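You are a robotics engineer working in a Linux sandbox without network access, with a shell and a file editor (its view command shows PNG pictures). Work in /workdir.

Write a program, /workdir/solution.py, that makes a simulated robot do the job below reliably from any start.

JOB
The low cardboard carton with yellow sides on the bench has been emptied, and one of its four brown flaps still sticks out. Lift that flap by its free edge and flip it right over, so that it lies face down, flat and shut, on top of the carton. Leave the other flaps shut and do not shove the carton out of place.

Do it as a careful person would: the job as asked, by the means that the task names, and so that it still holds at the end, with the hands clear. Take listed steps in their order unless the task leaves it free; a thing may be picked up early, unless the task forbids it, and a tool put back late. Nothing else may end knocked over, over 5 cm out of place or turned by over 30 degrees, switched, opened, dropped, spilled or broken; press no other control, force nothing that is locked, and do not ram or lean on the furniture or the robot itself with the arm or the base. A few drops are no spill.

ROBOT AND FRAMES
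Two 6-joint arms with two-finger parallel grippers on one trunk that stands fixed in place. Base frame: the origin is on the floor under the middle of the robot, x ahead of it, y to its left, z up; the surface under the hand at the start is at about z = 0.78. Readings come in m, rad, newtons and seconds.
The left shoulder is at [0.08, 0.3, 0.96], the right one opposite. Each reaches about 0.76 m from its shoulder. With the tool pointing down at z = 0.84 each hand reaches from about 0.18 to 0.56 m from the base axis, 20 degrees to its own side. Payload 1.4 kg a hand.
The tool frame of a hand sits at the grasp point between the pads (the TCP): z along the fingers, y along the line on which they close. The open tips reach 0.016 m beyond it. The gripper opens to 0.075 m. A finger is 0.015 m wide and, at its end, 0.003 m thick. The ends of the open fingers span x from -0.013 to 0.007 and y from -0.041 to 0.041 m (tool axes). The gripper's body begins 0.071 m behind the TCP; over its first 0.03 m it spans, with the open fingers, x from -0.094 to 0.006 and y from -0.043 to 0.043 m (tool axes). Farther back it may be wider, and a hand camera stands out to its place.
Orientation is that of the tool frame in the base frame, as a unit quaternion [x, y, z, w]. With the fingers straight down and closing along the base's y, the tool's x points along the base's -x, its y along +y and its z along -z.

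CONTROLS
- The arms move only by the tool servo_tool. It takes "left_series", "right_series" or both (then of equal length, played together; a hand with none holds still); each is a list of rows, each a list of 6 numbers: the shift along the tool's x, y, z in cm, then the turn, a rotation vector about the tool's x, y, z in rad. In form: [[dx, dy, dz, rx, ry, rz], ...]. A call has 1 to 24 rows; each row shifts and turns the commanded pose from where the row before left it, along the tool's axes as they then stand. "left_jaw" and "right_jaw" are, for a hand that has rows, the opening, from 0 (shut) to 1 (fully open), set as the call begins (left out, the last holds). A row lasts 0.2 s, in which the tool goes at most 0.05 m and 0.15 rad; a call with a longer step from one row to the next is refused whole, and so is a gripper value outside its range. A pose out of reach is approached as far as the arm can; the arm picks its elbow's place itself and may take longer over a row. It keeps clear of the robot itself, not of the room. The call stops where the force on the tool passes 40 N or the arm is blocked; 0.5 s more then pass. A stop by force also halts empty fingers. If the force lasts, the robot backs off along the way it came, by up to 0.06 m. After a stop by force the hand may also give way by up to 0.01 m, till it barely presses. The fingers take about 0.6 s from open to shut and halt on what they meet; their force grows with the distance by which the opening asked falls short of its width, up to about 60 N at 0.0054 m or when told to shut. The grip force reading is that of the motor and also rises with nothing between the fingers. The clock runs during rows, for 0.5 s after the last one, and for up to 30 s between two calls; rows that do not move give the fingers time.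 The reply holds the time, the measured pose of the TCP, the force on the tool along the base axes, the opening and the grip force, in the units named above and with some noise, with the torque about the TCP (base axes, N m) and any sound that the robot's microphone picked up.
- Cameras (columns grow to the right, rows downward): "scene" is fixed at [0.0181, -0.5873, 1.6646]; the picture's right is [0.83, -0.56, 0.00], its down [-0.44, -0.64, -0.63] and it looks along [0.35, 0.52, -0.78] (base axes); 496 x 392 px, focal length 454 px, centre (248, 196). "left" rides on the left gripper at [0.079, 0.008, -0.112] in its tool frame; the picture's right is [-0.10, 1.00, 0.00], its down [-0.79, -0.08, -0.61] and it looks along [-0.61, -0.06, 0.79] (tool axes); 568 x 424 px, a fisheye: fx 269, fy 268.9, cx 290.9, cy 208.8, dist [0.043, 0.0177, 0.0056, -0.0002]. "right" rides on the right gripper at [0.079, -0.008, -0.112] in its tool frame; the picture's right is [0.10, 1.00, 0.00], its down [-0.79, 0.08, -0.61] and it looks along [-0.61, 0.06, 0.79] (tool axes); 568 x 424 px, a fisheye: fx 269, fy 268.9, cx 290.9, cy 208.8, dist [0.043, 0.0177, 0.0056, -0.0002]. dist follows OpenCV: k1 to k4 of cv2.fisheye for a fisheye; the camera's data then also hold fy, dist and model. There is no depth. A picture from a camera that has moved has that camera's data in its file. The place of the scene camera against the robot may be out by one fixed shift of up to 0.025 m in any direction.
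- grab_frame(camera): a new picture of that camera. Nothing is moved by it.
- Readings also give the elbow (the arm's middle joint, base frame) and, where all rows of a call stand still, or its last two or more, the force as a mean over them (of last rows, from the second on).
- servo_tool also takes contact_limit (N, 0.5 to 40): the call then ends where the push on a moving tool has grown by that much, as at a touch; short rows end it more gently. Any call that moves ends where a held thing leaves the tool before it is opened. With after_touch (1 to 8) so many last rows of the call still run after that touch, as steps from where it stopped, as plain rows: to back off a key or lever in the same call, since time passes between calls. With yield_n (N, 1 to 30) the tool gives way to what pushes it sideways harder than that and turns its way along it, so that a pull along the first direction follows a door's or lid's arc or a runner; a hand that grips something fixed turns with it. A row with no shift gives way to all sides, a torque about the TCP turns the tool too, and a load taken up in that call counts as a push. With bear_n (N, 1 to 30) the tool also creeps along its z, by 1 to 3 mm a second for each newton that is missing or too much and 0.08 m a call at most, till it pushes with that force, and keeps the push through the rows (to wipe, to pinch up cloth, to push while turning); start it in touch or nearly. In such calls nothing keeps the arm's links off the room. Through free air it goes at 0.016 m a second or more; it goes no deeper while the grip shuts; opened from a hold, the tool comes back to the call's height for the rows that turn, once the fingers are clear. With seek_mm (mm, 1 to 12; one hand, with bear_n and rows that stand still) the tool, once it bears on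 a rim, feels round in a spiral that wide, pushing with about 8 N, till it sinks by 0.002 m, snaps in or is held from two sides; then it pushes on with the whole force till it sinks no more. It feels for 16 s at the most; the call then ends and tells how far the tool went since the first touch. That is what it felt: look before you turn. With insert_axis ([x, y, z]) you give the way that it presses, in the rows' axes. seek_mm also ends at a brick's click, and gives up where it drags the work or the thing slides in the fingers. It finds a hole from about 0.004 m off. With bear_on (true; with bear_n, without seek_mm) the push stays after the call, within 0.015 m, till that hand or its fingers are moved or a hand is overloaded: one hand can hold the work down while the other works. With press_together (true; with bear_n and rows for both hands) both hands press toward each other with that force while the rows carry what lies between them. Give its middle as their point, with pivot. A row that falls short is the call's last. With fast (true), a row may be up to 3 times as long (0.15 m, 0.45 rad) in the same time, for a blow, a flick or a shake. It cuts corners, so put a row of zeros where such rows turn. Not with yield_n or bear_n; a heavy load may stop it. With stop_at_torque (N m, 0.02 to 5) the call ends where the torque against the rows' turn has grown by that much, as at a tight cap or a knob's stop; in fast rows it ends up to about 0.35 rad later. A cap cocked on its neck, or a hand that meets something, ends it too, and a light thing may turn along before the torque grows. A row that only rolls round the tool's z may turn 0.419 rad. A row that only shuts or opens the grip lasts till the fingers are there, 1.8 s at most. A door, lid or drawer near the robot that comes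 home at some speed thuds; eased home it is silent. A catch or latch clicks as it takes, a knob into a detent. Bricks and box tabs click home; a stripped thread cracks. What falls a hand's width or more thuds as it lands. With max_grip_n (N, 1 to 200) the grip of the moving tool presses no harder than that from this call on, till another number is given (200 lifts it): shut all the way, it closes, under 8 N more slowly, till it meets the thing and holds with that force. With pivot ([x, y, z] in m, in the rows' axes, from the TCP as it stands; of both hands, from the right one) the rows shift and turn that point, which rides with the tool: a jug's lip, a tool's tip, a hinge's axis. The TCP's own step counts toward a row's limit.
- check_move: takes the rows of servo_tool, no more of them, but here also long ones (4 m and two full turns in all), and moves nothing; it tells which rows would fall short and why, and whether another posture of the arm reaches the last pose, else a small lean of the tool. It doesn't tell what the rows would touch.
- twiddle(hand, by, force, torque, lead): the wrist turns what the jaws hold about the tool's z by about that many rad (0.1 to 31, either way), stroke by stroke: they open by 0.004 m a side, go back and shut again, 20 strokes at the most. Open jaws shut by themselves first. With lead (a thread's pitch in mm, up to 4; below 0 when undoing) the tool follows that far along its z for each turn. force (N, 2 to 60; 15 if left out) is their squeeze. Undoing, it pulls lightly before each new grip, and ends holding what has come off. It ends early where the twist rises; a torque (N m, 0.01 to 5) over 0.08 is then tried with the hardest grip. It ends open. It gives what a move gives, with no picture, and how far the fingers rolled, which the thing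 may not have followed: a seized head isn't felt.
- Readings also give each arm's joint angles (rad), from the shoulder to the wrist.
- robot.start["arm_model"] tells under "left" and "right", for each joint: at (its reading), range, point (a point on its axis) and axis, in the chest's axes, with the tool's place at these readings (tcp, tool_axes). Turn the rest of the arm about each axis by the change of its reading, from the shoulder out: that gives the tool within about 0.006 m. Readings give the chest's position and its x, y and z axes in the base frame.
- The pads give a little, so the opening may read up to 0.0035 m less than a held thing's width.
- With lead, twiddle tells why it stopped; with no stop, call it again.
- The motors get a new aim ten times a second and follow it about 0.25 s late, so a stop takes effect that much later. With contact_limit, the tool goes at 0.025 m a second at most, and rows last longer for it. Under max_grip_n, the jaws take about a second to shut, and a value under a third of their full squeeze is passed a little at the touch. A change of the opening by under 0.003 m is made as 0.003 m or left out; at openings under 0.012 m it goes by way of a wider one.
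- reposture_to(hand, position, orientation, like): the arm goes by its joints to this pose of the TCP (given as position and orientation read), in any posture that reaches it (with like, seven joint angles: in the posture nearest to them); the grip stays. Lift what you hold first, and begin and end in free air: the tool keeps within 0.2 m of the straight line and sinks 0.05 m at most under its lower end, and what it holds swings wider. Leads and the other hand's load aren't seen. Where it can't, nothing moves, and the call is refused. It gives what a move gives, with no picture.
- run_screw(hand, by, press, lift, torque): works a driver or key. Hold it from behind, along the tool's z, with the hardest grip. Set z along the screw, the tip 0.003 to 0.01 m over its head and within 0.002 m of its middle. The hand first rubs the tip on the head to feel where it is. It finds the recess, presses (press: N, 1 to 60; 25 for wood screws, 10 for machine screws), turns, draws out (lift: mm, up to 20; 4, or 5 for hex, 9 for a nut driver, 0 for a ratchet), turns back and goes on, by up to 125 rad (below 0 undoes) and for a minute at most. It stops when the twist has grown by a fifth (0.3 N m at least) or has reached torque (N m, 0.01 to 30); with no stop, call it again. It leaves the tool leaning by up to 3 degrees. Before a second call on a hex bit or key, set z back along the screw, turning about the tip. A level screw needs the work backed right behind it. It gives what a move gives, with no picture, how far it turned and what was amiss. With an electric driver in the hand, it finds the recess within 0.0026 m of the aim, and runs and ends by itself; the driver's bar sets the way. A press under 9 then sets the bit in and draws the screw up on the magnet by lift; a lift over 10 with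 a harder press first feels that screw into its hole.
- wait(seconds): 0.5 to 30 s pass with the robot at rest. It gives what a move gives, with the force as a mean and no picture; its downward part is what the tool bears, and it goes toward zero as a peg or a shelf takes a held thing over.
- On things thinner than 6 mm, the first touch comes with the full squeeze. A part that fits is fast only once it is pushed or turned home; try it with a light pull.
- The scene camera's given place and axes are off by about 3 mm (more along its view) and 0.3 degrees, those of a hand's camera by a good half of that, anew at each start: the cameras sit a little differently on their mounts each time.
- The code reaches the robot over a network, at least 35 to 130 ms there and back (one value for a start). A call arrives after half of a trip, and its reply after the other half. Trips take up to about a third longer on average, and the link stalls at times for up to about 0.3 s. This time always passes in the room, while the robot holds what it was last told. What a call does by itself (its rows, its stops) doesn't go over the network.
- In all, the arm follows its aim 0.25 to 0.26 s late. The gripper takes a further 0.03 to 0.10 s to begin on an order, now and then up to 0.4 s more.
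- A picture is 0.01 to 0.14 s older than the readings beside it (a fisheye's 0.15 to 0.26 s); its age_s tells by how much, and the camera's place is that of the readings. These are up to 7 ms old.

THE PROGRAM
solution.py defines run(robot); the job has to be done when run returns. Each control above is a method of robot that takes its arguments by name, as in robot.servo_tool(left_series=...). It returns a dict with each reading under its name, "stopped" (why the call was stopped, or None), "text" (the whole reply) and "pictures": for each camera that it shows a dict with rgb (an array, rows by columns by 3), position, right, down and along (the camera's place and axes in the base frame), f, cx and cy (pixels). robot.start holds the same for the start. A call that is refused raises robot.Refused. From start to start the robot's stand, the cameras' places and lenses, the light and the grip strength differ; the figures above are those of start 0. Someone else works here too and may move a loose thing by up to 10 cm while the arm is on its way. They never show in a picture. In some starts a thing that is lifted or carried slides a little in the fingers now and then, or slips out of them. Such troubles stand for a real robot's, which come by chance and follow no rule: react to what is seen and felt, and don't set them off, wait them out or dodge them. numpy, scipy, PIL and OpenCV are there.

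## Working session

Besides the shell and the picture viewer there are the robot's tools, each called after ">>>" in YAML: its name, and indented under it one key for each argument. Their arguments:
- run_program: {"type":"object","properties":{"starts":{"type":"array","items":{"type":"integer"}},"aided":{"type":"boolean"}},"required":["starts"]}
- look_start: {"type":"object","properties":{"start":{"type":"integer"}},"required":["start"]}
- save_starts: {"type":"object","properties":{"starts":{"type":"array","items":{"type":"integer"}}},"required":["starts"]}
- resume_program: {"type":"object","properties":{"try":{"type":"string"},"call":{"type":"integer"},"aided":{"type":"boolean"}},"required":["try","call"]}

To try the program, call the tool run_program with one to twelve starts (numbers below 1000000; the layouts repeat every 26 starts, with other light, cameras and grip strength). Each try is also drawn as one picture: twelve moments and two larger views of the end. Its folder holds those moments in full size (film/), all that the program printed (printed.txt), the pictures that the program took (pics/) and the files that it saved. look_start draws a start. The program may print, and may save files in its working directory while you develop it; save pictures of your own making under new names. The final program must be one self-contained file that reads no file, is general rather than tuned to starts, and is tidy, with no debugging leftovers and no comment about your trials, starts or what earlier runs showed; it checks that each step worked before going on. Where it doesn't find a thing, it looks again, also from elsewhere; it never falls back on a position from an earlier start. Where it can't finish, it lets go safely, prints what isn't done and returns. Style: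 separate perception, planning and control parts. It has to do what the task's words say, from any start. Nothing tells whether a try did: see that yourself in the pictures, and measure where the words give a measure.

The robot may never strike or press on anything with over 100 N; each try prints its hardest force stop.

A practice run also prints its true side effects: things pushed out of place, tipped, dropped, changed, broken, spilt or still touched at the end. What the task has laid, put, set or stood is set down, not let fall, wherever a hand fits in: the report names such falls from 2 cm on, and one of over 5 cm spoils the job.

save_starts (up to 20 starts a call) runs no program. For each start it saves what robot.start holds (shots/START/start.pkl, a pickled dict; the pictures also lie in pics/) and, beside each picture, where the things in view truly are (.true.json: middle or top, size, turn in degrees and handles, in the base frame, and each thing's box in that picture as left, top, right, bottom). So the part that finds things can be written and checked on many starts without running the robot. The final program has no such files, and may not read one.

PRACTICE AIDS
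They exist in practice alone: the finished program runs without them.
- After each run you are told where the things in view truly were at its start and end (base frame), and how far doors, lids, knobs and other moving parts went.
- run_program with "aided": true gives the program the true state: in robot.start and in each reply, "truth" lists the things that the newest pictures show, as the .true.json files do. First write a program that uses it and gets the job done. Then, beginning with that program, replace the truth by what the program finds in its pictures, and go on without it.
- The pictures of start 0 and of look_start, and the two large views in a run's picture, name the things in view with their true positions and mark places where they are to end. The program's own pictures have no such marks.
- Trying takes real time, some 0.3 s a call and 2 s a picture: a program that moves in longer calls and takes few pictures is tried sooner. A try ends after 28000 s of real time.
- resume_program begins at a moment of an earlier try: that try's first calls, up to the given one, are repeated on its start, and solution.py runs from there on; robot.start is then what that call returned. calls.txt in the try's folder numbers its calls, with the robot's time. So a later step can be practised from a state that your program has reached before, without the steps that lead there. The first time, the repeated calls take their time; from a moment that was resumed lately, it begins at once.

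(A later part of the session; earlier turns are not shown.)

>>> run_program:
  starts: [2600,2601,2602,2603,2604,2605,2606,2607,2608,2609,2610,2611]

```text
start 2600: the program ran to its end; ended at 56 s after 34 calls; force stops 0; side effects: none; picture: runs/015_start2600/film.png
truly, at the start (base frame, m): right carton flap middle [0.423, -0.14, 0.935], turned to 150.3 degrees (shut 0.0, open 150.0); receiver aerial middle [0.329, -0.537, 0.906], turned -180.0 degrees; case lid middle [0.363, -0.547, 0.894], turned to -0.0 degrees (shut 0.0, open 105.0); dipole aerial middle [0.336, -0.621, 0.908], turned 180.0 degrees; lipo battery middle [0.336, 0.269, 0.804], turned 78.0 degrees; battery lead middle [0.344, 0.329, 0.793]; balance socket middle [0.297, 0.314, 0.784], turned 150.0 degrees; battery plug middle [0.349, 0.351, 0.786], turned 21.0 degrees; balance lead middle [0.304, 0.389, 0.784]; grey carrying case middle [0.372, -0.55, 0.824], turned 164.0 degrees; balance plug middle [0.257, 0.412, 0.785], turned 166.0 degrees; cutting mat middle [0.431, 0.328, 0.781], turned 180.0 degrees; tape measure middle [0.311, -0.31, 0.795], turned -170.0 degrees; flux tub lid middle [0.29, 0.488, 0.802], turned 180.0 degrees; tape roll middle [0.355, 0.471, 0.788], turned -180.0 degrees; flux tub middle [0.29, 0.488, 0.792], turned -180.0 degrees
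truly, at the end (base frame, m): right carton flap middle [0.541, -0.14, 0.909], turned to -0.0 degrees (shut 0.0, open 150.0); lipo battery middle [0.336, 0.269, 0.804], turned 78.0 degrees; battery lead middle [0.344, 0.329, 0.793]; balance socket middle [0.297, 0.314, 0.784], turned 150.0 degrees; battery plug middle [0.349, 0.351, 0.786], turned 21.0 degrees; balance lead middle [0.304, 0.389, 0.784]; balance plug middle [0.257, 0.412, 0.785], turned 166.0 degrees; cutting mat middle [0.431, 0.328, 0.781], turned 180.0 degrees; flux tub lid middle [0.29, 0.488, 0.802], turned 180.0 degrees; tape roll middle [0.355, 0.471, 0.788], turned -180.0 degrees; flux tub middle [0.29, 0.488, 0.792], turned -180.0 degrees; antistatic bag middle [0.331, 0.09, 0.786], turned 180.0 degrees; front carton flap middle [0.609, -0.073, 0.904], turned to -0.0 degrees (shut 0.0, open 150.0); rear carton flap middle [0.609, -0.207, 0.904], turned to -0.0 degrees (shut 0.0, open 150.0); three-way socket wrench middle [0.339, -0.134, 0.788], turned 112.0 degrees; servo lead middle [0.373, -0.147, 0.782]
truly, parts that move: right carton flap turns from 0 (shut) to 150 (open) degrees: 150.3 at the start, -0 to 150.3 on the way, -0 at the end; case lid turns from 0 (shut) to 105 (open) degrees: -0 at the start, -0 to -0 on the way, -0 at the end; front carton flap turns from 0 (shut) to 150 (open) degrees: -0 at the start, -0 to -0 on the way, -0 at the end; rear carton flap turns from 0 (shut) to 150 (open) degrees: -0 at the start, -0 to -0 on the way, -0 at the end; left carton flap turns from 0 (shut) to 150 (open) degrees: -0 at the start, -0 to -0 on the way, -0 at the end
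Done: the flap lies flat and shut on the carton, and the hand is clear.

start 2601: the program ran to its end; ended at 58 s after 36 calls; force stops 0; side effects: none; picture: runs/015_start2601/film.png
truly, at the start (base frame, m): right carton flap middle [0.523, -0.14, 0.935], turned to 150.3 degrees (shut 0.0, open 150.0); lipo battery middle [0.436, 0.269, 0.804], turned 78.0 degrees; balance socket middle [0.397, 0.314, 0.784], turned 150.0 degrees; battery lead middle [0.444, 0.329, 0.793]; battery strap middle [0.338, -0.254, 0.781], its own corners [[0.381, -0.273, 0.781], [0.306, -0.221, 0.781], [0.296, -0.233, 0.779], [0.371, -0.285, 0.781]], 100% lying open; battery plug middle [0.449, 0.351, 0.786], turned 21.0 degrees; balance lead middle [0.404, 0.389, 0.784]; tape measure middle [0.411, -0.31, 0.795], turned -170.0 degrees; balance plug middle [0.357, 0.412, 0.785], turned 166.0 degrees; cutting mat middle [0.531, 0.328, 0.781], turned 180.0 degrees; silver hex driver middle [0.462, -0.215, 0.79], turned -14.0 degrees; receiver lead middle [0.364, -0.148, 0.782]; rubber bung middle [0.479, -0.268, 0.784], turned -180.0 degrees; tape roll middle [0.455, 0.471, 0.788], turned -180.0 degrees; flux tub lid middle [0.39, 0.488, 0.802], turned 180.0 degrees; flux tub middle [0.39, 0.488, 0.792], turned -180.0 degrees
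truly, at the end (base frame, m): right carton flap middle [0.641, -0.14, 0.909], turned to -0.0 degrees (shut 0.0, open 150.0); lipo battery middle [0.436, 0.269, 0.804], turned 78.0 degrees; balance socket middle [0.397, 0.314, 0.784], turned 150.0 degrees; battery lead middle [0.444, 0.329, 0.793]; battery plug middle [0.449, 0.351, 0.786], turned 21.0 degrees; balance lead middle [0.404, 0.389, 0.784]; balance plug middle [0.357, 0.412, 0.785], turned 166.0 degrees; cutting mat middle [0.531, 0.328, 0.781], turned 180.0 degrees; tape roll middle [0.455, 0.471, 0.788], turned -180.0 degrees; flux tub lid middle [0.39, 0.488, 0.802], turned 180.0 degrees; flux tub middle [0.39, 0.488, 0.792], turned -180.0 degrees; antistatic bag middle [0.431, 0.09, 0.786], turned 180.0 degrees; abrasive paper middle [0.544, 0.11, 0.782], its own corners [[0.555, 0.052, 0.782], [0.579, 0.156, 0.782], [0.533, 0.167, 0.782], [0.509, 0.063, 0.782]], 100% lying open; antistatic bag middle [0.46, 0.047, 0.788], turned 180.0 degrees; screw bag middle [0.558, 0.54, 0.796], turned -180.0 degrees; rear carton flap middle [0.71, -0.207, 0.904], turned to -0.0 degrees (shut 0.0, open 150.0)
truly, parts that move: right carton flap turns from 0 (shut) to 150 (open) degrees: 150.3 at the start, -0 to 150.3 on the way, -0 at the end; rear carton flap turns from 0 (shut) to 150 (open) degrees: -0 at the start, -0 to -0 on the way, -0 at the end; front carton flap turns from 0 (shut) to 150 (open) degrees: -0 at the start, -0 to -0 on the way, -0 at the end; left carton flap turns from 0 (shut) to 150 (open) degrees: -0 at the start, -0 to -0 on the way, -0 at the end
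Done: the flap lies flat and shut on the carton, and the hand is clear.

start 2602: the program ran to its end; ended at 56 s after 36 calls; force stops 0; side effects: none; picture: runs/015_start2602/film.png
truly, at the start (base frame, m): right carton flap middle [0.473, -0.14, 0.935], turned to 150.3 degrees (shut 0.0, open 150.0); lipo battery middle [0.386, 0.269, 0.804], turned 78.0 degrees; battery lead middle [0.394, 0.329, 0.793]; tape measure middle [0.361, -0.31, 0.795], turned -170.0 degrees; battery plug middle [0.399, 0.351, 0.786], turned 21.0 degrees; battery strap middle [0.288, -0.254, 0.781], its own corners [[0.331, -0.273, 0.781], [0.256, -0.221, 0.781], [0.246, -0.233, 0.779], [0.321, -0.285, 0.781]], 100% lying open; balance socket middle [0.347, 0.314, 0.784], turned 150.0 degrees; cutting mat middle [0.481, 0.328, 0.781], turned 180.0 degrees; balance lead middle [0.354, 0.389, 0.784]; silver hex driver middle [0.412, -0.215, 0.79], turned -14.0 degrees; rubber bung middle [0.429, -0.268, 0.784], turned -180.0 degrees; balance plug middle [0.307, 0.412, 0.785], turned 166.0 degrees; short ruler middle [0.453, -0.316, 0.781], turned -166.0 degrees; receiver lead middle [0.314, -0.148, 0.782]; tape roll middle [0.405, 0.471, 0.788], turned -180.0 degrees; three-way socket wrench middle [0.389, -0.134, 0.788], turned 112.0 degrees
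truly, at the end (base frame, m): right carton flap middle [0.588, -0.14, 0.909], turned to -0.0 degrees (shut 0.0, open 150.0); lipo battery middle [0.386, 0.269, 0.804], turned 78.0 degrees; battery lead middle [0.394, 0.329, 0.793]; battery plug middle [0.399, 0.351, 0.786], turned 21.0 degrees; balance socket middle [0.347, 0.314, 0.784], turned 150.0 degrees; cutting mat middle [0.481, 0.328, 0.781], turned 180.0 degrees; balance lead middle [0.354, 0.389, 0.784]; balance plug middle [0.307, 0.412, 0.785], turned 166.0 degrees; tape roll middle [0.405, 0.471, 0.788], turned -180.0 degrees; flux tub lid middle [0.34, 0.488, 0.802], turned 180.0 degrees; flux tub middle [0.34, 0.488, 0.792], turned -180.0 degrees; antistatic bag middle [0.381, 0.09, 0.786], turned 180.0 degrees; abrasive paper middle [0.494, 0.11, 0.782], its own corners [[0.505, 0.052, 0.782], [0.529, 0.156, 0.782], [0.483, 0.167, 0.782], [0.459, 0.063, 0.782]], 100% lying open; antistatic bag middle [0.41, 0.047, 0.788], turned 180.0 degrees; screw bag middle [0.508, 0.54, 0.796], turned -180.0 degrees; connector board panel middle [0.638, 0.165, 0.785], turned 98.0 degrees
truly, parts that move: right carton flap turns from 0 (shut) to 150 (open) degrees: 150.3 at the start, -0 to 150.3 on the way, -0 at the end; rear carton flap turns from 0 (shut) to 150 (open) degrees: -0 at the start, -0 to -0 on the way, -0 at the end; front carton flap turns from 0 (shut) to 150 (open) degrees: -0 at the start, -0 to -0 on the way, -0 at the end; left carton flap turns from 0 (shut) to 150 (open) degrees: -0 at the start, -0 to -0 on the way, -0 at the end
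Done: the flap lies flat and shut on the carton, and the hand is clear.

start 2603: the program ran to its end; ended at 55 s after 34 calls; force stops 0; side effects: none; picture: runs/015_start2603/film.png
truly, at the start (base frame, m): right carton flap middle [0.423, -0.14, 0.935], turned to 150.3 degrees (shut 0.0, open 150.0); receiver aerial middle [0.329, -0.537, 0.906], turned -180.0 degrees; case lid middle [0.363, -0.547, 0.894], turned to -0.0 degrees (shut 0.0, open 105.0); dipole aerial middle [0.336, -0.621, 0.908], turned 180.0 degrees; lipo battery middle [0.336, 0.269, 0.804], turned 78.0 degrees; battery lead middle [0.344, 0.329, 0.793]; balance socket middle [0.297, 0.314, 0.784], turned 150.0 degrees; battery plug middle [0.349, 0.351, 0.786], turned 21.0 degrees; balance lead middle [0.304, 0.389, 0.784]; grey carrying case middle [0.372, -0.55, 0.824], turned 164.0 degrees; balance plug middle [0.257, 0.412, 0.785], turned 166.0 degrees; cutting mat middle [0.431, 0.328, 0.781], turned 180.0 degrees; tape measure middle [0.311, -0.31, 0.795], turned -170.0 degrees; flux tub lid middle [0.29, 0.488, 0.802], turned 180.0 degrees; tape roll middle [0.355, 0.471, 0.788], turned -180.0 degrees; flux tub middle [0.29, 0.488, 0.792], turned -180.0 degrees
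truly, at the end (base frame, m): right carton flap middle [0.537, -0.136, 0.909], turned to -0.0 degrees (shut 0.0, open 150.0); lipo battery middle [0.336, 0.269, 0.804], turned 78.0 degrees; battery lead middle [0.344, 0.329, 0.793]; balance socket middle [0.297, 0.314, 0.784], turned 150.0 degrees; battery plug middle [0.349, 0.351, 0.786], turned 21.0 degrees; balance lead middle [0.304, 0.389, 0.784]; balance plug middle [0.257, 0.412, 0.785], turned 166.0 degrees; cutting mat middle [0.431, 0.328, 0.781], turned 180.0 degrees; flux tub lid middle [0.29, 0.488, 0.802], turned 180.0 degrees; tape roll middle [0.355, 0.471, 0.788], turned -180.0 degrees; flux tub middle [0.29, 0.488, 0.792], turned -180.0 degrees; front carton flap middle [0.607, -0.07, 0.904], turned to -0.0 degrees (shut 0.0, open 150.0); rear carton flap middle [0.604, -0.204, 0.904], turned to -0.0 degrees (shut 0.0, open 150.0); antistatic bag middle [0.331, 0.09, 0.786], turned 180.0 degrees; three-way socket wrench middle [0.339, -0.134, 0.788], turned 112.0 degrees; servo lead middle [0.373, -0.147, 0.782]
truly, parts that move: right carton flap turns from 0 (shut) to 150 (open) degrees: 150.3 at the start, -0 to 150.3 on the way, -0 at the end; case lid turns from 0 (shut) to 105 (open) degrees: -0 at the start, -0 to -0 on the way, -0 at the end; front carton flap turns from 0 (shut) to 150 (open) degrees: -0 at the start, -0 to -0 on the way, -0 at the end; rear carton flap turns from 0 (shut) to 150 (open) degrees: -0 at the start, -0 to -0 on the way, -0 at the end; left carton flap turns from 0 (shut) to 150 (open) degrees: -0 at the start, -0 to -0 on the way, -0 at the end
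Done: the flap lies flat and shut on the carton, and the hand is clear.

start 2604: the program ran to its end; ended at 60 s after 36 calls; force stops 0; side effects: none; picture: runs/015_start2604/film.png
truly, at the start (base frame, m): right carton flap middle [0.523, -0.14, 0.935], turned to 150.3 degrees (shut 0.0, open 150.0); lipo battery middle [0.436, 0.269, 0.804], turned 78.0 degrees; balance socket middle [0.397, 0.314, 0.784], turned 150.0 degrees; battery lead middle [0.444, 0.329, 0.793]; battery strap middle [0.338, -0.254, 0.781], its own corners [[0.381, -0.273, 0.781], [0.306, -0.221, 0.781], [0.296, -0.233, 0.779], [0.371, -0.285, 0.781]], 100% lying open; battery plug middle [0.449, 0.351, 0.786], turned 21.0 degrees; tape measure middle [0.411, -0.31, 0.795], turned -170.0 degrees; balance lead middle [0.404, 0.389, 0.784]; balance plug middle [0.357, 0.412, 0.785], turned 166.0 degrees; cutting mat middle [0.531, 0.328, 0.781], turned 180.0 degrees; silver hex driver middle [0.462, -0.215, 0.79], turned -14.0 degrees; receiver lead middle [0.364, -0.148, 0.782]; rubber bung middle [0.479, -0.268, 0.784], turned -180.0 degrees; tape roll middle [0.455, 0.471, 0.788], turned -180.0 degrees; flux tub lid middle [0.39, 0.488, 0.802], turned 180.0 degrees; flux tub middle [0.39, 0.488, 0.792], turned -180.0 degrees
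truly, at the end (base frame, m): right carton flap middle [0.641, -0.139, 0.909], turned to -0.0 degrees (shut 0.0, open 150.0); lipo battery middle [0.436, 0.269, 0.804], turned 78.0 degrees; balance socket middle [0.397, 0.314, 0.784], turned 150.0 degrees; battery lead middle [0.444, 0.329, 0.793]; battery plug middle [0.449, 0.351, 0.786], turned 21.0 degrees; balance lead middle [0.404, 0.389, 0.784]; balance plug middle [0.357, 0.412, 0.785], turned 166.0 degrees; cutting mat middle [0.531, 0.328, 0.781], turned 180.0 degrees; tape roll middle [0.455, 0.471, 0.788], turned -180.0 degrees; flux tub lid middle [0.39, 0.488, 0.802], turned 180.0 degrees; flux tub middle [0.39, 0.488, 0.792], turned -180.0 degrees; antistatic bag middle [0.431, 0.09, 0.786], turned 180.0 degrees; abrasive paper middle [0.544, 0.11, 0.782], its own corners [[0.555, 0.052, 0.782], [0.579, 0.156, 0.782], [0.533, 0.167, 0.782], [0.509, 0.063, 0.782]], 100% lying open; antistatic bag middle [0.46, 0.047, 0.788], turned 180.0 degrees; screw bag middle [0.558, 0.54, 0.796], turned -180.0 degrees; rear carton flap middle [0.71, -0.207, 0.904], turned to -0.0 degrees (shut 0.0, open 150.0)
truly, parts that move: right carton flap turns from 0 (shut) to 150 (open) degrees: 150.3 at the start, 0 to 150.3 on the way, -0 at the end; front carton flap turns from 0 (shut) to 150 (open) degrees: -0 at the start, -0 to -0 on the way, -0 at the end; rear carton flap turns from 0 (shut) to 150 (open) degrees: -0 at the start, -0 to -0 on the way, -0 at the end; left carton flap turns from 0 (shut) to 150 (open) degrees: -0 at the start, -0 to -0 on the way, -0 at the end
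Done: the flap lies flat and shut on the carton, and the hand is clear.

start 2605: the program ran to its end; ended at 56 s after 35 calls; force stops 0; side effects: none; picture: runs/015_start2605/film.png
truly, at the start (base frame, m): right carton flap middle [0.473, -0.14, 0.935], turned to 150.3 degrees (shut 0.0, open 150.0); lipo battery middle [0.386, 0.269, 0.804], turned 78.0 degrees; battery lead middle [0.394, 0.329, 0.793]; tape measure middle [0.361, -0.31, 0.795], turned -170.0 degrees; battery plug middle [0.399, 0.351, 0.786], turned 21.0 degrees; balance socket middle [0.347, 0.314, 0.784], turned 150.0 degrees; battery strap middle [0.288, -0.254, 0.781], its own corners [[0.331, -0.273, 0.781], [0.256, -0.221, 0.781], [0.246, -0.233, 0.779], [0.321, -0.285, 0.781]], 100% lying open; cutting mat middle [0.481, 0.328, 0.781], turned 180.0 degrees; balance lead middle [0.354, 0.389, 0.784]; silver hex driver middle [0.412, -0.215, 0.79], turned -14.0 degrees; rubber bung middle [0.429, -0.268, 0.784], turned -180.0 degrees; balance plug middle [0.307, 0.412, 0.785], turned 166.0 degrees; short ruler middle [0.453, -0.316, 0.781], turned -166.0 degrees; receiver lead middle [0.314, -0.148, 0.782]; tape roll middle [0.405, 0.471, 0.788], turned -180.0 degrees; three-way socket wrench middle [0.389, -0.134, 0.788], turned 112.0 degrees
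truly, at the end (base frame, m): right carton flap middle [0.588, -0.138, 0.909], turned to -0.0 degrees (shut 0.0, open 150.0); lipo battery middle [0.386, 0.269, 0.804], turned 78.0 degrees; battery lead middle [0.394, 0.329, 0.793]; battery plug middle [0.399, 0.351, 0.786], turned 21.0 degrees; balance socket middle [0.347, 0.314, 0.784], turned 150.0 degrees; cutting mat middle [0.481, 0.328, 0.781], turned 180.0 degrees; balance lead middle [0.354, 0.389, 0.784]; balance plug middle [0.307, 0.412, 0.785], turned 166.0 degrees; tape roll middle [0.405, 0.471, 0.788], turned -180.0 degrees; flux tub lid middle [0.34, 0.488, 0.802], turned 180.0 degrees; flux tub middle [0.34, 0.488, 0.792], turned -180.0 degrees; antistatic bag middle [0.381, 0.09, 0.786], turned 180.0 degrees; abrasive paper middle [0.494, 0.11, 0.782], its own corners [[0.505, 0.052, 0.782], [0.529, 0.156, 0.782], [0.483, 0.167, 0.782], [0.459, 0.063, 0.782]], 100% lying open; antistatic bag middle [0.41, 0.047, 0.788], turned 180.0 degrees; screw bag middle [0.508, 0.54, 0.796], turned -180.0 degrees; small zip bag middle [0.651, 0.405, 0.782], its own corners [[0.635, 0.343, 0.782], [0.71, 0.429, 0.782], [0.666, 0.467, 0.782], [0.591, 0.381, 0.782]], 100% lying open
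truly, parts that move: right carton flap turns from 0 (shut) to 150 (open) degrees: 150.3 at the start, -0 to 150.3 on the way, -0 at the end; rear carton flap turns from 0 (shut) to 150 (open) degrees: -0 at the start, -0 to -0 on the way, -0 at the end; front carton flap turns from 0 (shut) to 150 (open) degrees: -0 at the start, -0 to -0 on the way, -0 at the end; left carton flap turns from 0 (shut) to 150 (open) degrees: -0 at the start, -0 to -0 on the way, -0 at the end
Done: the flap lies flat and shut on the carton, and the hand is clear.

start 2606: the program ran to its end; ended at 54 s after 34 calls; force stops 0; side effects: none; picture: runs/015_start2606/film.png
truly, at the start (base frame, m): right carton flap middle [0.423, -0.14, 0.935], turned to 150.3 degrees (shut 0.0, open 150.0); receiver aerial middle [0.329, -0.537, 0.906], turned -180.0 degrees; case lid middle [0.363, -0.547, 0.894], turned to -0.0 degrees (shut 0.0, open 105.0); dipole aerial middle [0.336, -0.621, 0.908], turned 180.0 degrees; lipo battery middle [0.336, 0.269, 0.804], turned 78.0 degrees; battery lead middle [0.344, 0.329, 0.793]; balance socket middle [0.297, 0.314, 0.784], turned 150.0 degrees; battery plug middle [0.349, 0.351, 0.786], turned 21.0 degrees; balance lead middle [0.304, 0.389, 0.784]; grey carrying case middle [0.372, -0.55, 0.824], turned 164.0 degrees; balance plug middle [0.257, 0.412, 0.785], turned 166.0 degrees; cutting mat middle [0.431, 0.328, 0.781], turned 180.0 degrees; tape measure middle [0.311, -0.31, 0.795], turned -170.0 degrees; flux tub lid middle [0.29, 0.488, 0.802], turned 180.0 degrees; tape roll middle [0.355, 0.471, 0.788], turned -180.0 degrees; flux tub middle [0.29, 0.488, 0.792], turned -180.0 degrees
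truly, at the end (base frame, m): right carton flap middle [0.54, -0.139, 0.909], turned to -0.0 degrees (shut 0.0, open 150.0); lipo battery middle [0.336, 0.269, 0.804], turned 78.0 degrees; battery lead middle [0.344, 0.329, 0.793]; balance socket middle [0.297, 0.314, 0.784], turned 150.0 degrees; battery plug middle [0.349, 0.351, 0.786], turned 21.0 degrees; balance lead middle [0.304, 0.389, 0.784]; balance plug middle [0.257, 0.412, 0.785], turned 166.0 degrees; cutting mat middle [0.431, 0.328, 0.781], turned 180.0 degrees; flux tub lid middle [0.29, 0.488, 0.802], turned 180.0 degrees; tape roll middle [0.355, 0.471, 0.788], turned -180.0 degrees; flux tub middle [0.29, 0.488, 0.792], turned -180.0 degrees; antistatic bag middle [0.331, 0.09, 0.786], turned 180.0 degrees; front carton flap middle [0.609, -0.073, 0.904], turned to -0.0 degrees (shut 0.0, open 150.0); rear carton flap middle [0.609, -0.207, 0.904], turned to -0.0 degrees (shut 0.0, open 150.0); three-way socket wrench middle [0.339, -0.134, 0.788], turned 112.0 degrees; servo lead middle [0.373, -0.147, 0.782]
truly, parts that move: right carton flap turns from 0 (shut) to 150 (open) degrees: 150.3 at the start, -0 to 150.3 on the way, -0 at the end; case lid turns from 0 (shut) to 105 (open) degrees: -0 at the start, -0 to -0 on the way, -0 at the end; front carton flap turns from 0 (shut) to 150 (open) degrees: -0 at the start, -0 to -0 on the way, -0 at the end; rear carton flap turns from 0 (shut) to 150 (open) degrees: -0 at the start, -0 to -0 on the way, -0 at the end; left carton flap turns from 0 (shut) to 150 (open) degrees: -0 at the start, -0 to -0 on the way, -0 at the end
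Done: the flap lies flat and shut on the carton, and the hand is clear.

start 2607: the program ran to its end; ended at 58 s after 36 calls; force stops 0; side effects: none; picture: runs/015_start2607/film.png
truly, at the start (base frame, m): right carton flap middle [0.523, -0.14, 0.935], turned to 150.3 degrees (shut 0.0, open 150.0); lipo battery middle [0.436, 0.269, 0.804], turned 78.0 degrees; balance socket middle [0.397, 0.314, 0.784], turned 150.0 degrees; battery lead middle [0.444, 0.329, 0.793]; battery strap middle [0.338, -0.254, 0.781], its own corners [[0.381, -0.273, 0.781], [0.306, -0.221, 0.781], [0.296, -0.233, 0.779], [0.371, -0.285, 0.781]], 100% lying open; battery plug middle [0.449, 0.351, 0.786], turned 21.0 degrees; balance lead middle [0.404, 0.389, 0.784]; tape measure middle [0.411, -0.31, 0.795], turned -170.0 degrees; balance plug middle [0.357, 0.412, 0.785], turned 166.0 degrees; cutting mat middle [0.531, 0.328, 0.781], turned 180.0 degrees; silver hex driver middle [0.462, -0.215, 0.79], turned -14.0 degrees; receiver lead middle [0.364, -0.148, 0.782]; rubber bung middle [0.479, -0.268, 0.784], turned -180.0 degrees; flux tub lid middle [0.39, 0.488, 0.802], turned 180.0 degrees; tape roll middle [0.455, 0.471, 0.788], turned -180.0 degrees; flux tub middle [0.39, 0.488, 0.792], turned -180.0 degrees
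truly, at the end (base frame, m): right carton flap middle [0.64, -0.139, 0.909], turned to -0.0 degrees (shut 0.0, open 150.0); lipo battery middle [0.436, 0.269, 0.804], turned 78.0 degrees; balance socket middle [0.397, 0.314, 0.784], turned 150.0 degrees; battery lead middle [0.444, 0.329, 0.793]; battery plug middle [0.449, 0.351, 0.786], turned 21.0 degrees; balance lead middle [0.404, 0.389, 0.784]; balance plug middle [0.357, 0.412, 0.785], turned 166.0 degrees; cutting mat middle [0.531, 0.328, 0.781], turned 180.0 degrees; flux tub lid middle [0.39, 0.488, 0.802], turned 180.0 degrees; tape roll middle [0.455, 0.471, 0.788], turned -180.0 degrees; flux tub middle [0.39, 0.488, 0.792], turned -180.0 degrees; antistatic bag middle [0.431, 0.09, 0.786], turned 180.0 degrees; abrasive paper middle [0.544, 0.11, 0.782], its own corners [[0.555, 0.052, 0.782], [0.579, 0.156, 0.782], [0.533, 0.167, 0.782], [0.509, 0.063, 0.782]], 100% lying open; antistatic bag middle [0.46, 0.047, 0.788], turned 180.0 degrees; screw bag middle [0.558, 0.54, 0.796], turned -180.0 degrees; front carton flap middle [0.709, -0.072, 0.904], turned to -0.0 degrees (shut 0.0, open 150.0)
truly, parts that move: right carton flap turns from 0 (shut) to 150 (open) degrees: 150.3 at the start, -0 to 150.3 on the way, -0 at the end; rear carton flap turns from 0 (shut) to 150 (open) degrees: -0 at the start, -0 to -0 on the way, -0 at the end; front carton flap turns from 0 (shut) to 150 (open) degrees: -0 at the start, -0 to -0 on the way, -0 at the end; left carton flap turns from 0 (shut) to 150 (open) degrees: -0 at the start, -0 to -0 on the way, -0 at the end
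Done: the flap lies flat and shut on the carton, and the hand is clear.

start 2608: the program ran to its end; ended at 58 s after 35 calls; force stops 0; side effects: none; picture: runs/015_start2608/film.png
truly, at the start (base frame, m): right carton flap middle [0.473, -0.14, 0.935], turned to 150.3 degrees (shut 0.0, open 150.0); lipo battery middle [0.386, 0.269, 0.804], turned 78.0 degrees; battery lead middle [0.394, 0.329, 0.793]; tape measure middle [0.361, -0.31, 0.795], turned -170.0 degrees; battery plug middle [0.399, 0.351, 0.786], turned 21.0 degrees; battery strap middle [0.288, -0.254, 0.781], its own corners [[0.331, -0.273, 0.781], [0.256, -0.221, 0.781], [0.246, -0.233, 0.779], [0.321, -0.285, 0.781]], 100% lying open; balance socket middle [0.347, 0.314, 0.784], turned 150.0 degrees; cutting mat middle [0.481, 0.328, 0.781], turned 180.0 degrees; balance lead middle [0.354, 0.389, 0.784]; silver hex driver middle [0.412, -0.215, 0.79], turned -14.0 degrees; rubber bung middle [0.429, -0.268, 0.784], turned -180.0 degrees; balance plug middle [0.307, 0.412, 0.785], turned 166.0 degrees; short ruler middle [0.453, -0.316, 0.781], turned -166.0 degrees; receiver lead middle [0.314, -0.148, 0.782]; tape roll middle [0.405, 0.471, 0.788], turned -180.0 degrees; three-way socket wrench middle [0.389, -0.134, 0.788], turned 112.0 degrees
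truly, at the end (base frame, m): right carton flap middle [0.589, -0.137, 0.909], turned to -0.0 degrees (shut 0.0, open 150.0); lipo battery middle [0.386, 0.269, 0.804], turned 78.0 degrees; battery lead middle [0.394, 0.329, 0.793]; battery plug middle [0.399, 0.351, 0.786], turned 21.0 degrees; balance socket middle [0.347, 0.314, 0.784], turned 150.0 degrees; cutting mat middle [0.481, 0.328, 0.781], turned 180.0 degrees; balance lead middle [0.354, 0.389, 0.784]; balance plug middle [0.307, 0.412, 0.785], turned 166.0 degrees; tape roll middle [0.405, 0.471, 0.788], turned -180.0 degrees; flux tub lid middle [0.34, 0.488, 0.802], turned 180.0 degrees; flux tub middle [0.34, 0.488, 0.792], turned -180.0 degrees; antistatic bag middle [0.381, 0.09, 0.786], turned 180.0 degrees; abrasive paper middle [0.494, 0.11, 0.782], its own corners [[0.505, 0.052, 0.782], [0.529, 0.156, 0.782], [0.483, 0.167, 0.782], [0.459, 0.063, 0.782]], 100% lying open; antistatic bag middle [0.41, 0.047, 0.788], turned 180.0 degrees; screw bag middle [0.508, 0.54, 0.796], turned -180.0 degrees; small zip bag middle [0.651, 0.405, 0.782], its own corners [[0.635, 0.343, 0.782], [0.71, 0.429, 0.782], [0.666, 0.467, 0.782], [0.591, 0.381, 0.782]], 100% lying open
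truly, parts that move: right carton flap turns from 0 (shut) to 150 (open) degrees: 150.3 at the start, -0 to 150.3 on the way, -0 at the end; rear carton flap turns from 0 (shut) to 150 (open) degrees: -0 at the start, -0 to -0 on the way, -0 at the end; front carton flap turns from 0 (shut) to 150 (open) degrees: -0 at the start, -0 to -0 on the way, -0 at the end; left carton flap turns from 0 (shut) to 150 (open) degrees: -0 at the start, -0 to -0 on the way, -0 at the end
Done: the flap lies flat and shut on the carton, and the hand is clear.

start 2609: the program ran to its end; ended at 54 s after 34 calls; force stops 0; side effects: none; picture: runs/015_start2609/film.png
truly, at the start (base frame, m): right carton flap middle [0.423, -0.14, 0.935], turned to 150.3 degrees (shut 0.0, open 150.0); receiver aerial middle [0.329, -0.537, 0.906], turned -180.0 degrees; case lid middle [0.363, -0.547, 0.894], turned to -0.0 degrees (shut 0.0, open 105.0); dipole aerial middle [0.336, -0.621, 0.908], turned 180.0 degrees; lipo battery middle [0.336, 0.269, 0.804], turned 78.0 degrees; battery lead middle [0.344, 0.329, 0.793]; balance socket middle [0.297, 0.314, 0.784], turned 150.0 degrees; battery plug middle [0.349, 0.351, 0.786], turned 21.0 degrees; balance lead middle [0.304, 0.389, 0.784]; grey carrying case middle [0.372, -0.55, 0.824], turned 164.0 degrees; balance plug middle [0.257, 0.412, 0.785], turned 166.0 degrees; cutting mat middle [0.431, 0.328, 0.781], turned 180.0 degrees; tape measure middle [0.311, -0.31, 0.795], turned -170.0 degrees; flux tub lid middle [0.29, 0.488, 0.802], turned 180.0 degrees; tape roll middle [0.355, 0.471, 0.788], turned -180.0 degrees; flux tub middle [0.29, 0.488, 0.792], turned -180.0 degrees
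truly, at the end (base frame, m): right carton flap middle [0.54, -0.138, 0.909], turned to -0.0 degrees (shut 0.0, open 150.0); lipo battery middle [0.336, 0.269, 0.804], turned 78.0 degrees; battery lead middle [0.344, 0.329, 0.793]; balance socket middle [0.297, 0.314, 0.784], turned 150.0 degrees; battery plug middle [0.349, 0.351, 0.786], turned 21.0 degrees; balance lead middle [0.304, 0.389, 0.784]; balance plug middle [0.257, 0.412, 0.785], turned 166.0 degrees; cutting mat middle [0.431, 0.328, 0.781], turned 180.0 degrees; flux tub lid middle [0.29, 0.488, 0.802], turned 180.0 degrees; tape roll middle [0.355, 0.471, 0.788], turned -180.0 degrees; flux tub middle [0.29, 0.488, 0.792], turned -180.0 degrees; front carton flap middle [0.609, -0.072, 0.904], turned to -0.0 degrees (shut 0.0, open 150.0); rear carton flap middle [0.608, -0.206, 0.904], turned to -0.0 degrees (shut 0.0, open 150.0); antistatic bag middle [0.331, 0.09, 0.786], turned 180.0 degrees; three-way socket wrench middle [0.339, -0.134, 0.788], turned 112.0 degrees; servo lead middle [0.373, -0.147, 0.782]
truly, parts that move: right carton flap turns from 0 (shut) to 150 (open) degrees: 150.3 at the start, -0 to 150.3 on the way, -0 at the end; case lid turns from 0 (shut) to 105 (open) degrees: -0 at the start, -0 to -0 on the way, -0 at the end; front carton flap turns from 0 (shut) to 150 (open) degrees: -0 at the start, -0 to -0 on the way, -0 at the end; rear carton flap turns from 0 (shut) to 150 (open) degrees: -0 at the start, -0 to -0 on the way, -0 at the end; left carton flap turns from 0 (shut) to 150 (open) degrees: -0 at the start, -0 to -0 on the way, -0 at the end
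Done: the flap lies flat and shut on the carton, and the hand is clear.

start 2610: the program ran to its end; ended at 60 s after 37 calls; force stops 0; side effects: none; picture: runs/015_start2610/film.png
truly, at the start (base frame, m): right carton flap middle [0.523, -0.14, 0.935], turned to 150.3 degrees (shut 0.0, open 150.0); lipo battery middle [0.436, 0.269, 0.804], turned 78.0 degrees; balance socket middle [0.397, 0.314, 0.784], turned 150.0 degrees; battery lead middle [0.444, 0.329, 0.793]; battery strap middle [0.338, -0.254, 0.781], its own corners [[0.381, -0.273, 0.781], [0.306, -0.221, 0.781], [0.296, -0.233, 0.779], [0.371, -0.285, 0.781]], 100% lying open; battery plug middle [0.449, 0.351, 0.786], turned 21.0 degrees; tape measure middle [0.411, -0.31, 0.795], turned -170.0 degrees; balance lead middle [0.404, 0.389, 0.784]; balance plug middle [0.357, 0.412, 0.785], turned 166.0 degrees; cutting mat middle [0.531, 0.328, 0.781], turned 180.0 degrees; silver hex driver middle [0.462, -0.215, 0.79], turned -14.0 degrees; receiver lead middle [0.364, -0.148, 0.782]; rubber bung middle [0.479, -0.268, 0.784], turned -180.0 degrees; flux tub lid middle [0.39, 0.488, 0.802], turned 180.0 degrees; tape roll middle [0.455, 0.471, 0.788], turned -180.0 degrees; flux tub middle [0.39, 0.488, 0.792], turned -180.0 degrees
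truly, at the end (base frame, m): right carton flap middle [0.641, -0.14, 0.909], turned to -0.0 degrees (shut 0.0, open 150.0); lipo battery middle [0.436, 0.269, 0.804], turned 78.0 degrees; balance socket middle [0.397, 0.314, 0.784], turned 150.0 degrees; battery lead middle [0.444, 0.329, 0.793]; battery plug middle [0.449, 0.351, 0.786], turned 21.0 degrees; balance lead middle [0.404, 0.389, 0.784]; balance plug middle [0.357, 0.412, 0.785], turned 166.0 degrees; cutting mat middle [0.531, 0.328, 0.781], turned 180.0 degrees; flux tub lid middle [0.39, 0.488, 0.802], turned 180.0 degrees; tape roll middle [0.455, 0.471, 0.788], turned -180.0 degrees; flux tub middle [0.39, 0.488, 0.792], turned -180.0 degrees; antistatic bag middle [0.431, 0.09, 0.786], turned 180.0 degrees; abrasive paper middle [0.544, 0.11, 0.782], its own corners [[0.555, 0.052, 0.782], [0.579, 0.156, 0.782], [0.533, 0.167, 0.782], [0.509, 0.063, 0.782]], 100% lying open; antistatic bag middle [0.46, 0.047, 0.788], turned 180.0 degrees; screw bag middle [0.558, 0.54, 0.796], turned -180.0 degrees; front carton flap middle [0.71, -0.073, 0.904], turned to -0.0 degrees (shut 0.0, open 150.0)
truly, parts that move: right carton flap turns from 0 (shut) to 150 (open) degrees: 150.3 at the start, -0 to 150.3 on the way, -0 at the end; rear carton flap turns from 0 (shut) to 150 (open) degrees: -0 at the start, -0 to -0 on the way, -0 at the end; front carton flap turns from 0 (shut) to 150 (open) degrees: -0 at the start, -0 to -0 on the way, -0 at the end; left carton flap turns from 0 (shut) to 150 (open) degrees: -0 at the start, -0 to -0 on the way, -0 at the end
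Done: the flap lies flat and shut on the carton, and the hand is clear.

start 2611: the program ran to its end; ended at 57 s after 36 calls; force stops 0; side effects: none; picture: runs/015_start2611/film.png
truly, at the start (base frame, m): right carton flap middle [0.473, -0.14, 0.935], turned to 150.3 degrees (shut 0.0, open 150.0); lipo battery middle [0.386, 0.269, 0.804], turned 78.0 degrees; battery lead middle [0.394, 0.329, 0.793]; tape measure middle [0.361, -0.31, 0.795], turned -170.0 degrees; battery plug middle [0.399, 0.351, 0.786], turned 21.0 degrees; balance socket middle [0.347, 0.314, 0.784], turned 150.0 degrees; battery strap middle [0.288, -0.254, 0.781], its own corners [[0.331, -0.273, 0.781], [0.256, -0.221, 0.781], [0.246, -0.233, 0.779], [0.321, -0.285, 0.781]], 100% lying open; cutting mat middle [0.481, 0.328, 0.781], turned 180.0 degrees; balance lead middle [0.354, 0.389, 0.784]; silver hex driver middle [0.412, -0.215, 0.79], turned -14.0 degrees; rubber bung middle [0.429, -0.268, 0.784], turned -180.0 degrees; balance plug middle [0.307, 0.412, 0.785], turned 166.0 degrees; short ruler middle [0.453, -0.316, 0.781], turned -166.0 degrees; receiver lead middle [0.314, -0.148, 0.782]; tape roll middle [0.405, 0.471, 0.788], turned -180.0 degrees; three-way socket wrench middle [0.389, -0.134, 0.788], turned 112.0 degrees
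truly, at the end (base frame, m): right carton flap middle [0.59, -0.138, 0.909], turned to -0.0 degrees (shut 0.0, open 150.0); lipo battery middle [0.386, 0.269, 0.804], turned 78.0 degrees; battery lead middle [0.394, 0.329, 0.793]; battery plug middle [0.399, 0.351, 0.786], turned 21.0 degrees; balance socket middle [0.347, 0.314, 0.784], turned 150.0 degrees; cutting mat middle [0.481, 0.328, 0.781], turned 180.0 degrees; balance lead middle [0.354, 0.389, 0.784]; balance plug middle [0.307, 0.412, 0.785], turned 166.0 degrees; tape roll middle [0.405, 0.471, 0.788], turned -180.0 degrees; flux tub lid middle [0.34, 0.488, 0.802], turned 180.0 degrees; flux tub middle [0.34, 0.488, 0.792], turned -180.0 degrees; antistatic bag middle [0.381, 0.09, 0.786], turned 180.0 degrees; abrasive paper middle [0.494, 0.11, 0.782], its own corners [[0.505, 0.052, 0.782], [0.529, 0.156, 0.782], [0.483, 0.167, 0.782], [0.459, 0.063, 0.782]], 100% lying open; antistatic bag middle [0.41, 0.047, 0.788], turned 180.0 degrees; screw bag middle [0.508, 0.54, 0.796], turned -180.0 degrees; connector board panel middle [0.638, 0.165, 0.785], turned 98.0 degrees
truly, parts that move: right carton flap turns from 0 (shut) to 150 (open) degrees: 150.3 at the start, -0 to 150.3 on the way, -0 at the end; rear carton flap turns from 0 (shut) to 150 (open) degrees: -0 at the start, -0 to -0 on the way, -0 at the end; front carton flap turns from 0 (shut) to 150 (open) degrees: -0 at the start, -0 to -0 on the way, -0 at the end; left carton flap turns from 0 (shut) to 150 (open) degrees: -0 at the start, -0 to -0 on the way, -0 at the end
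Done: the flap lies flat and shut on the carton, and the hand is clear.
```

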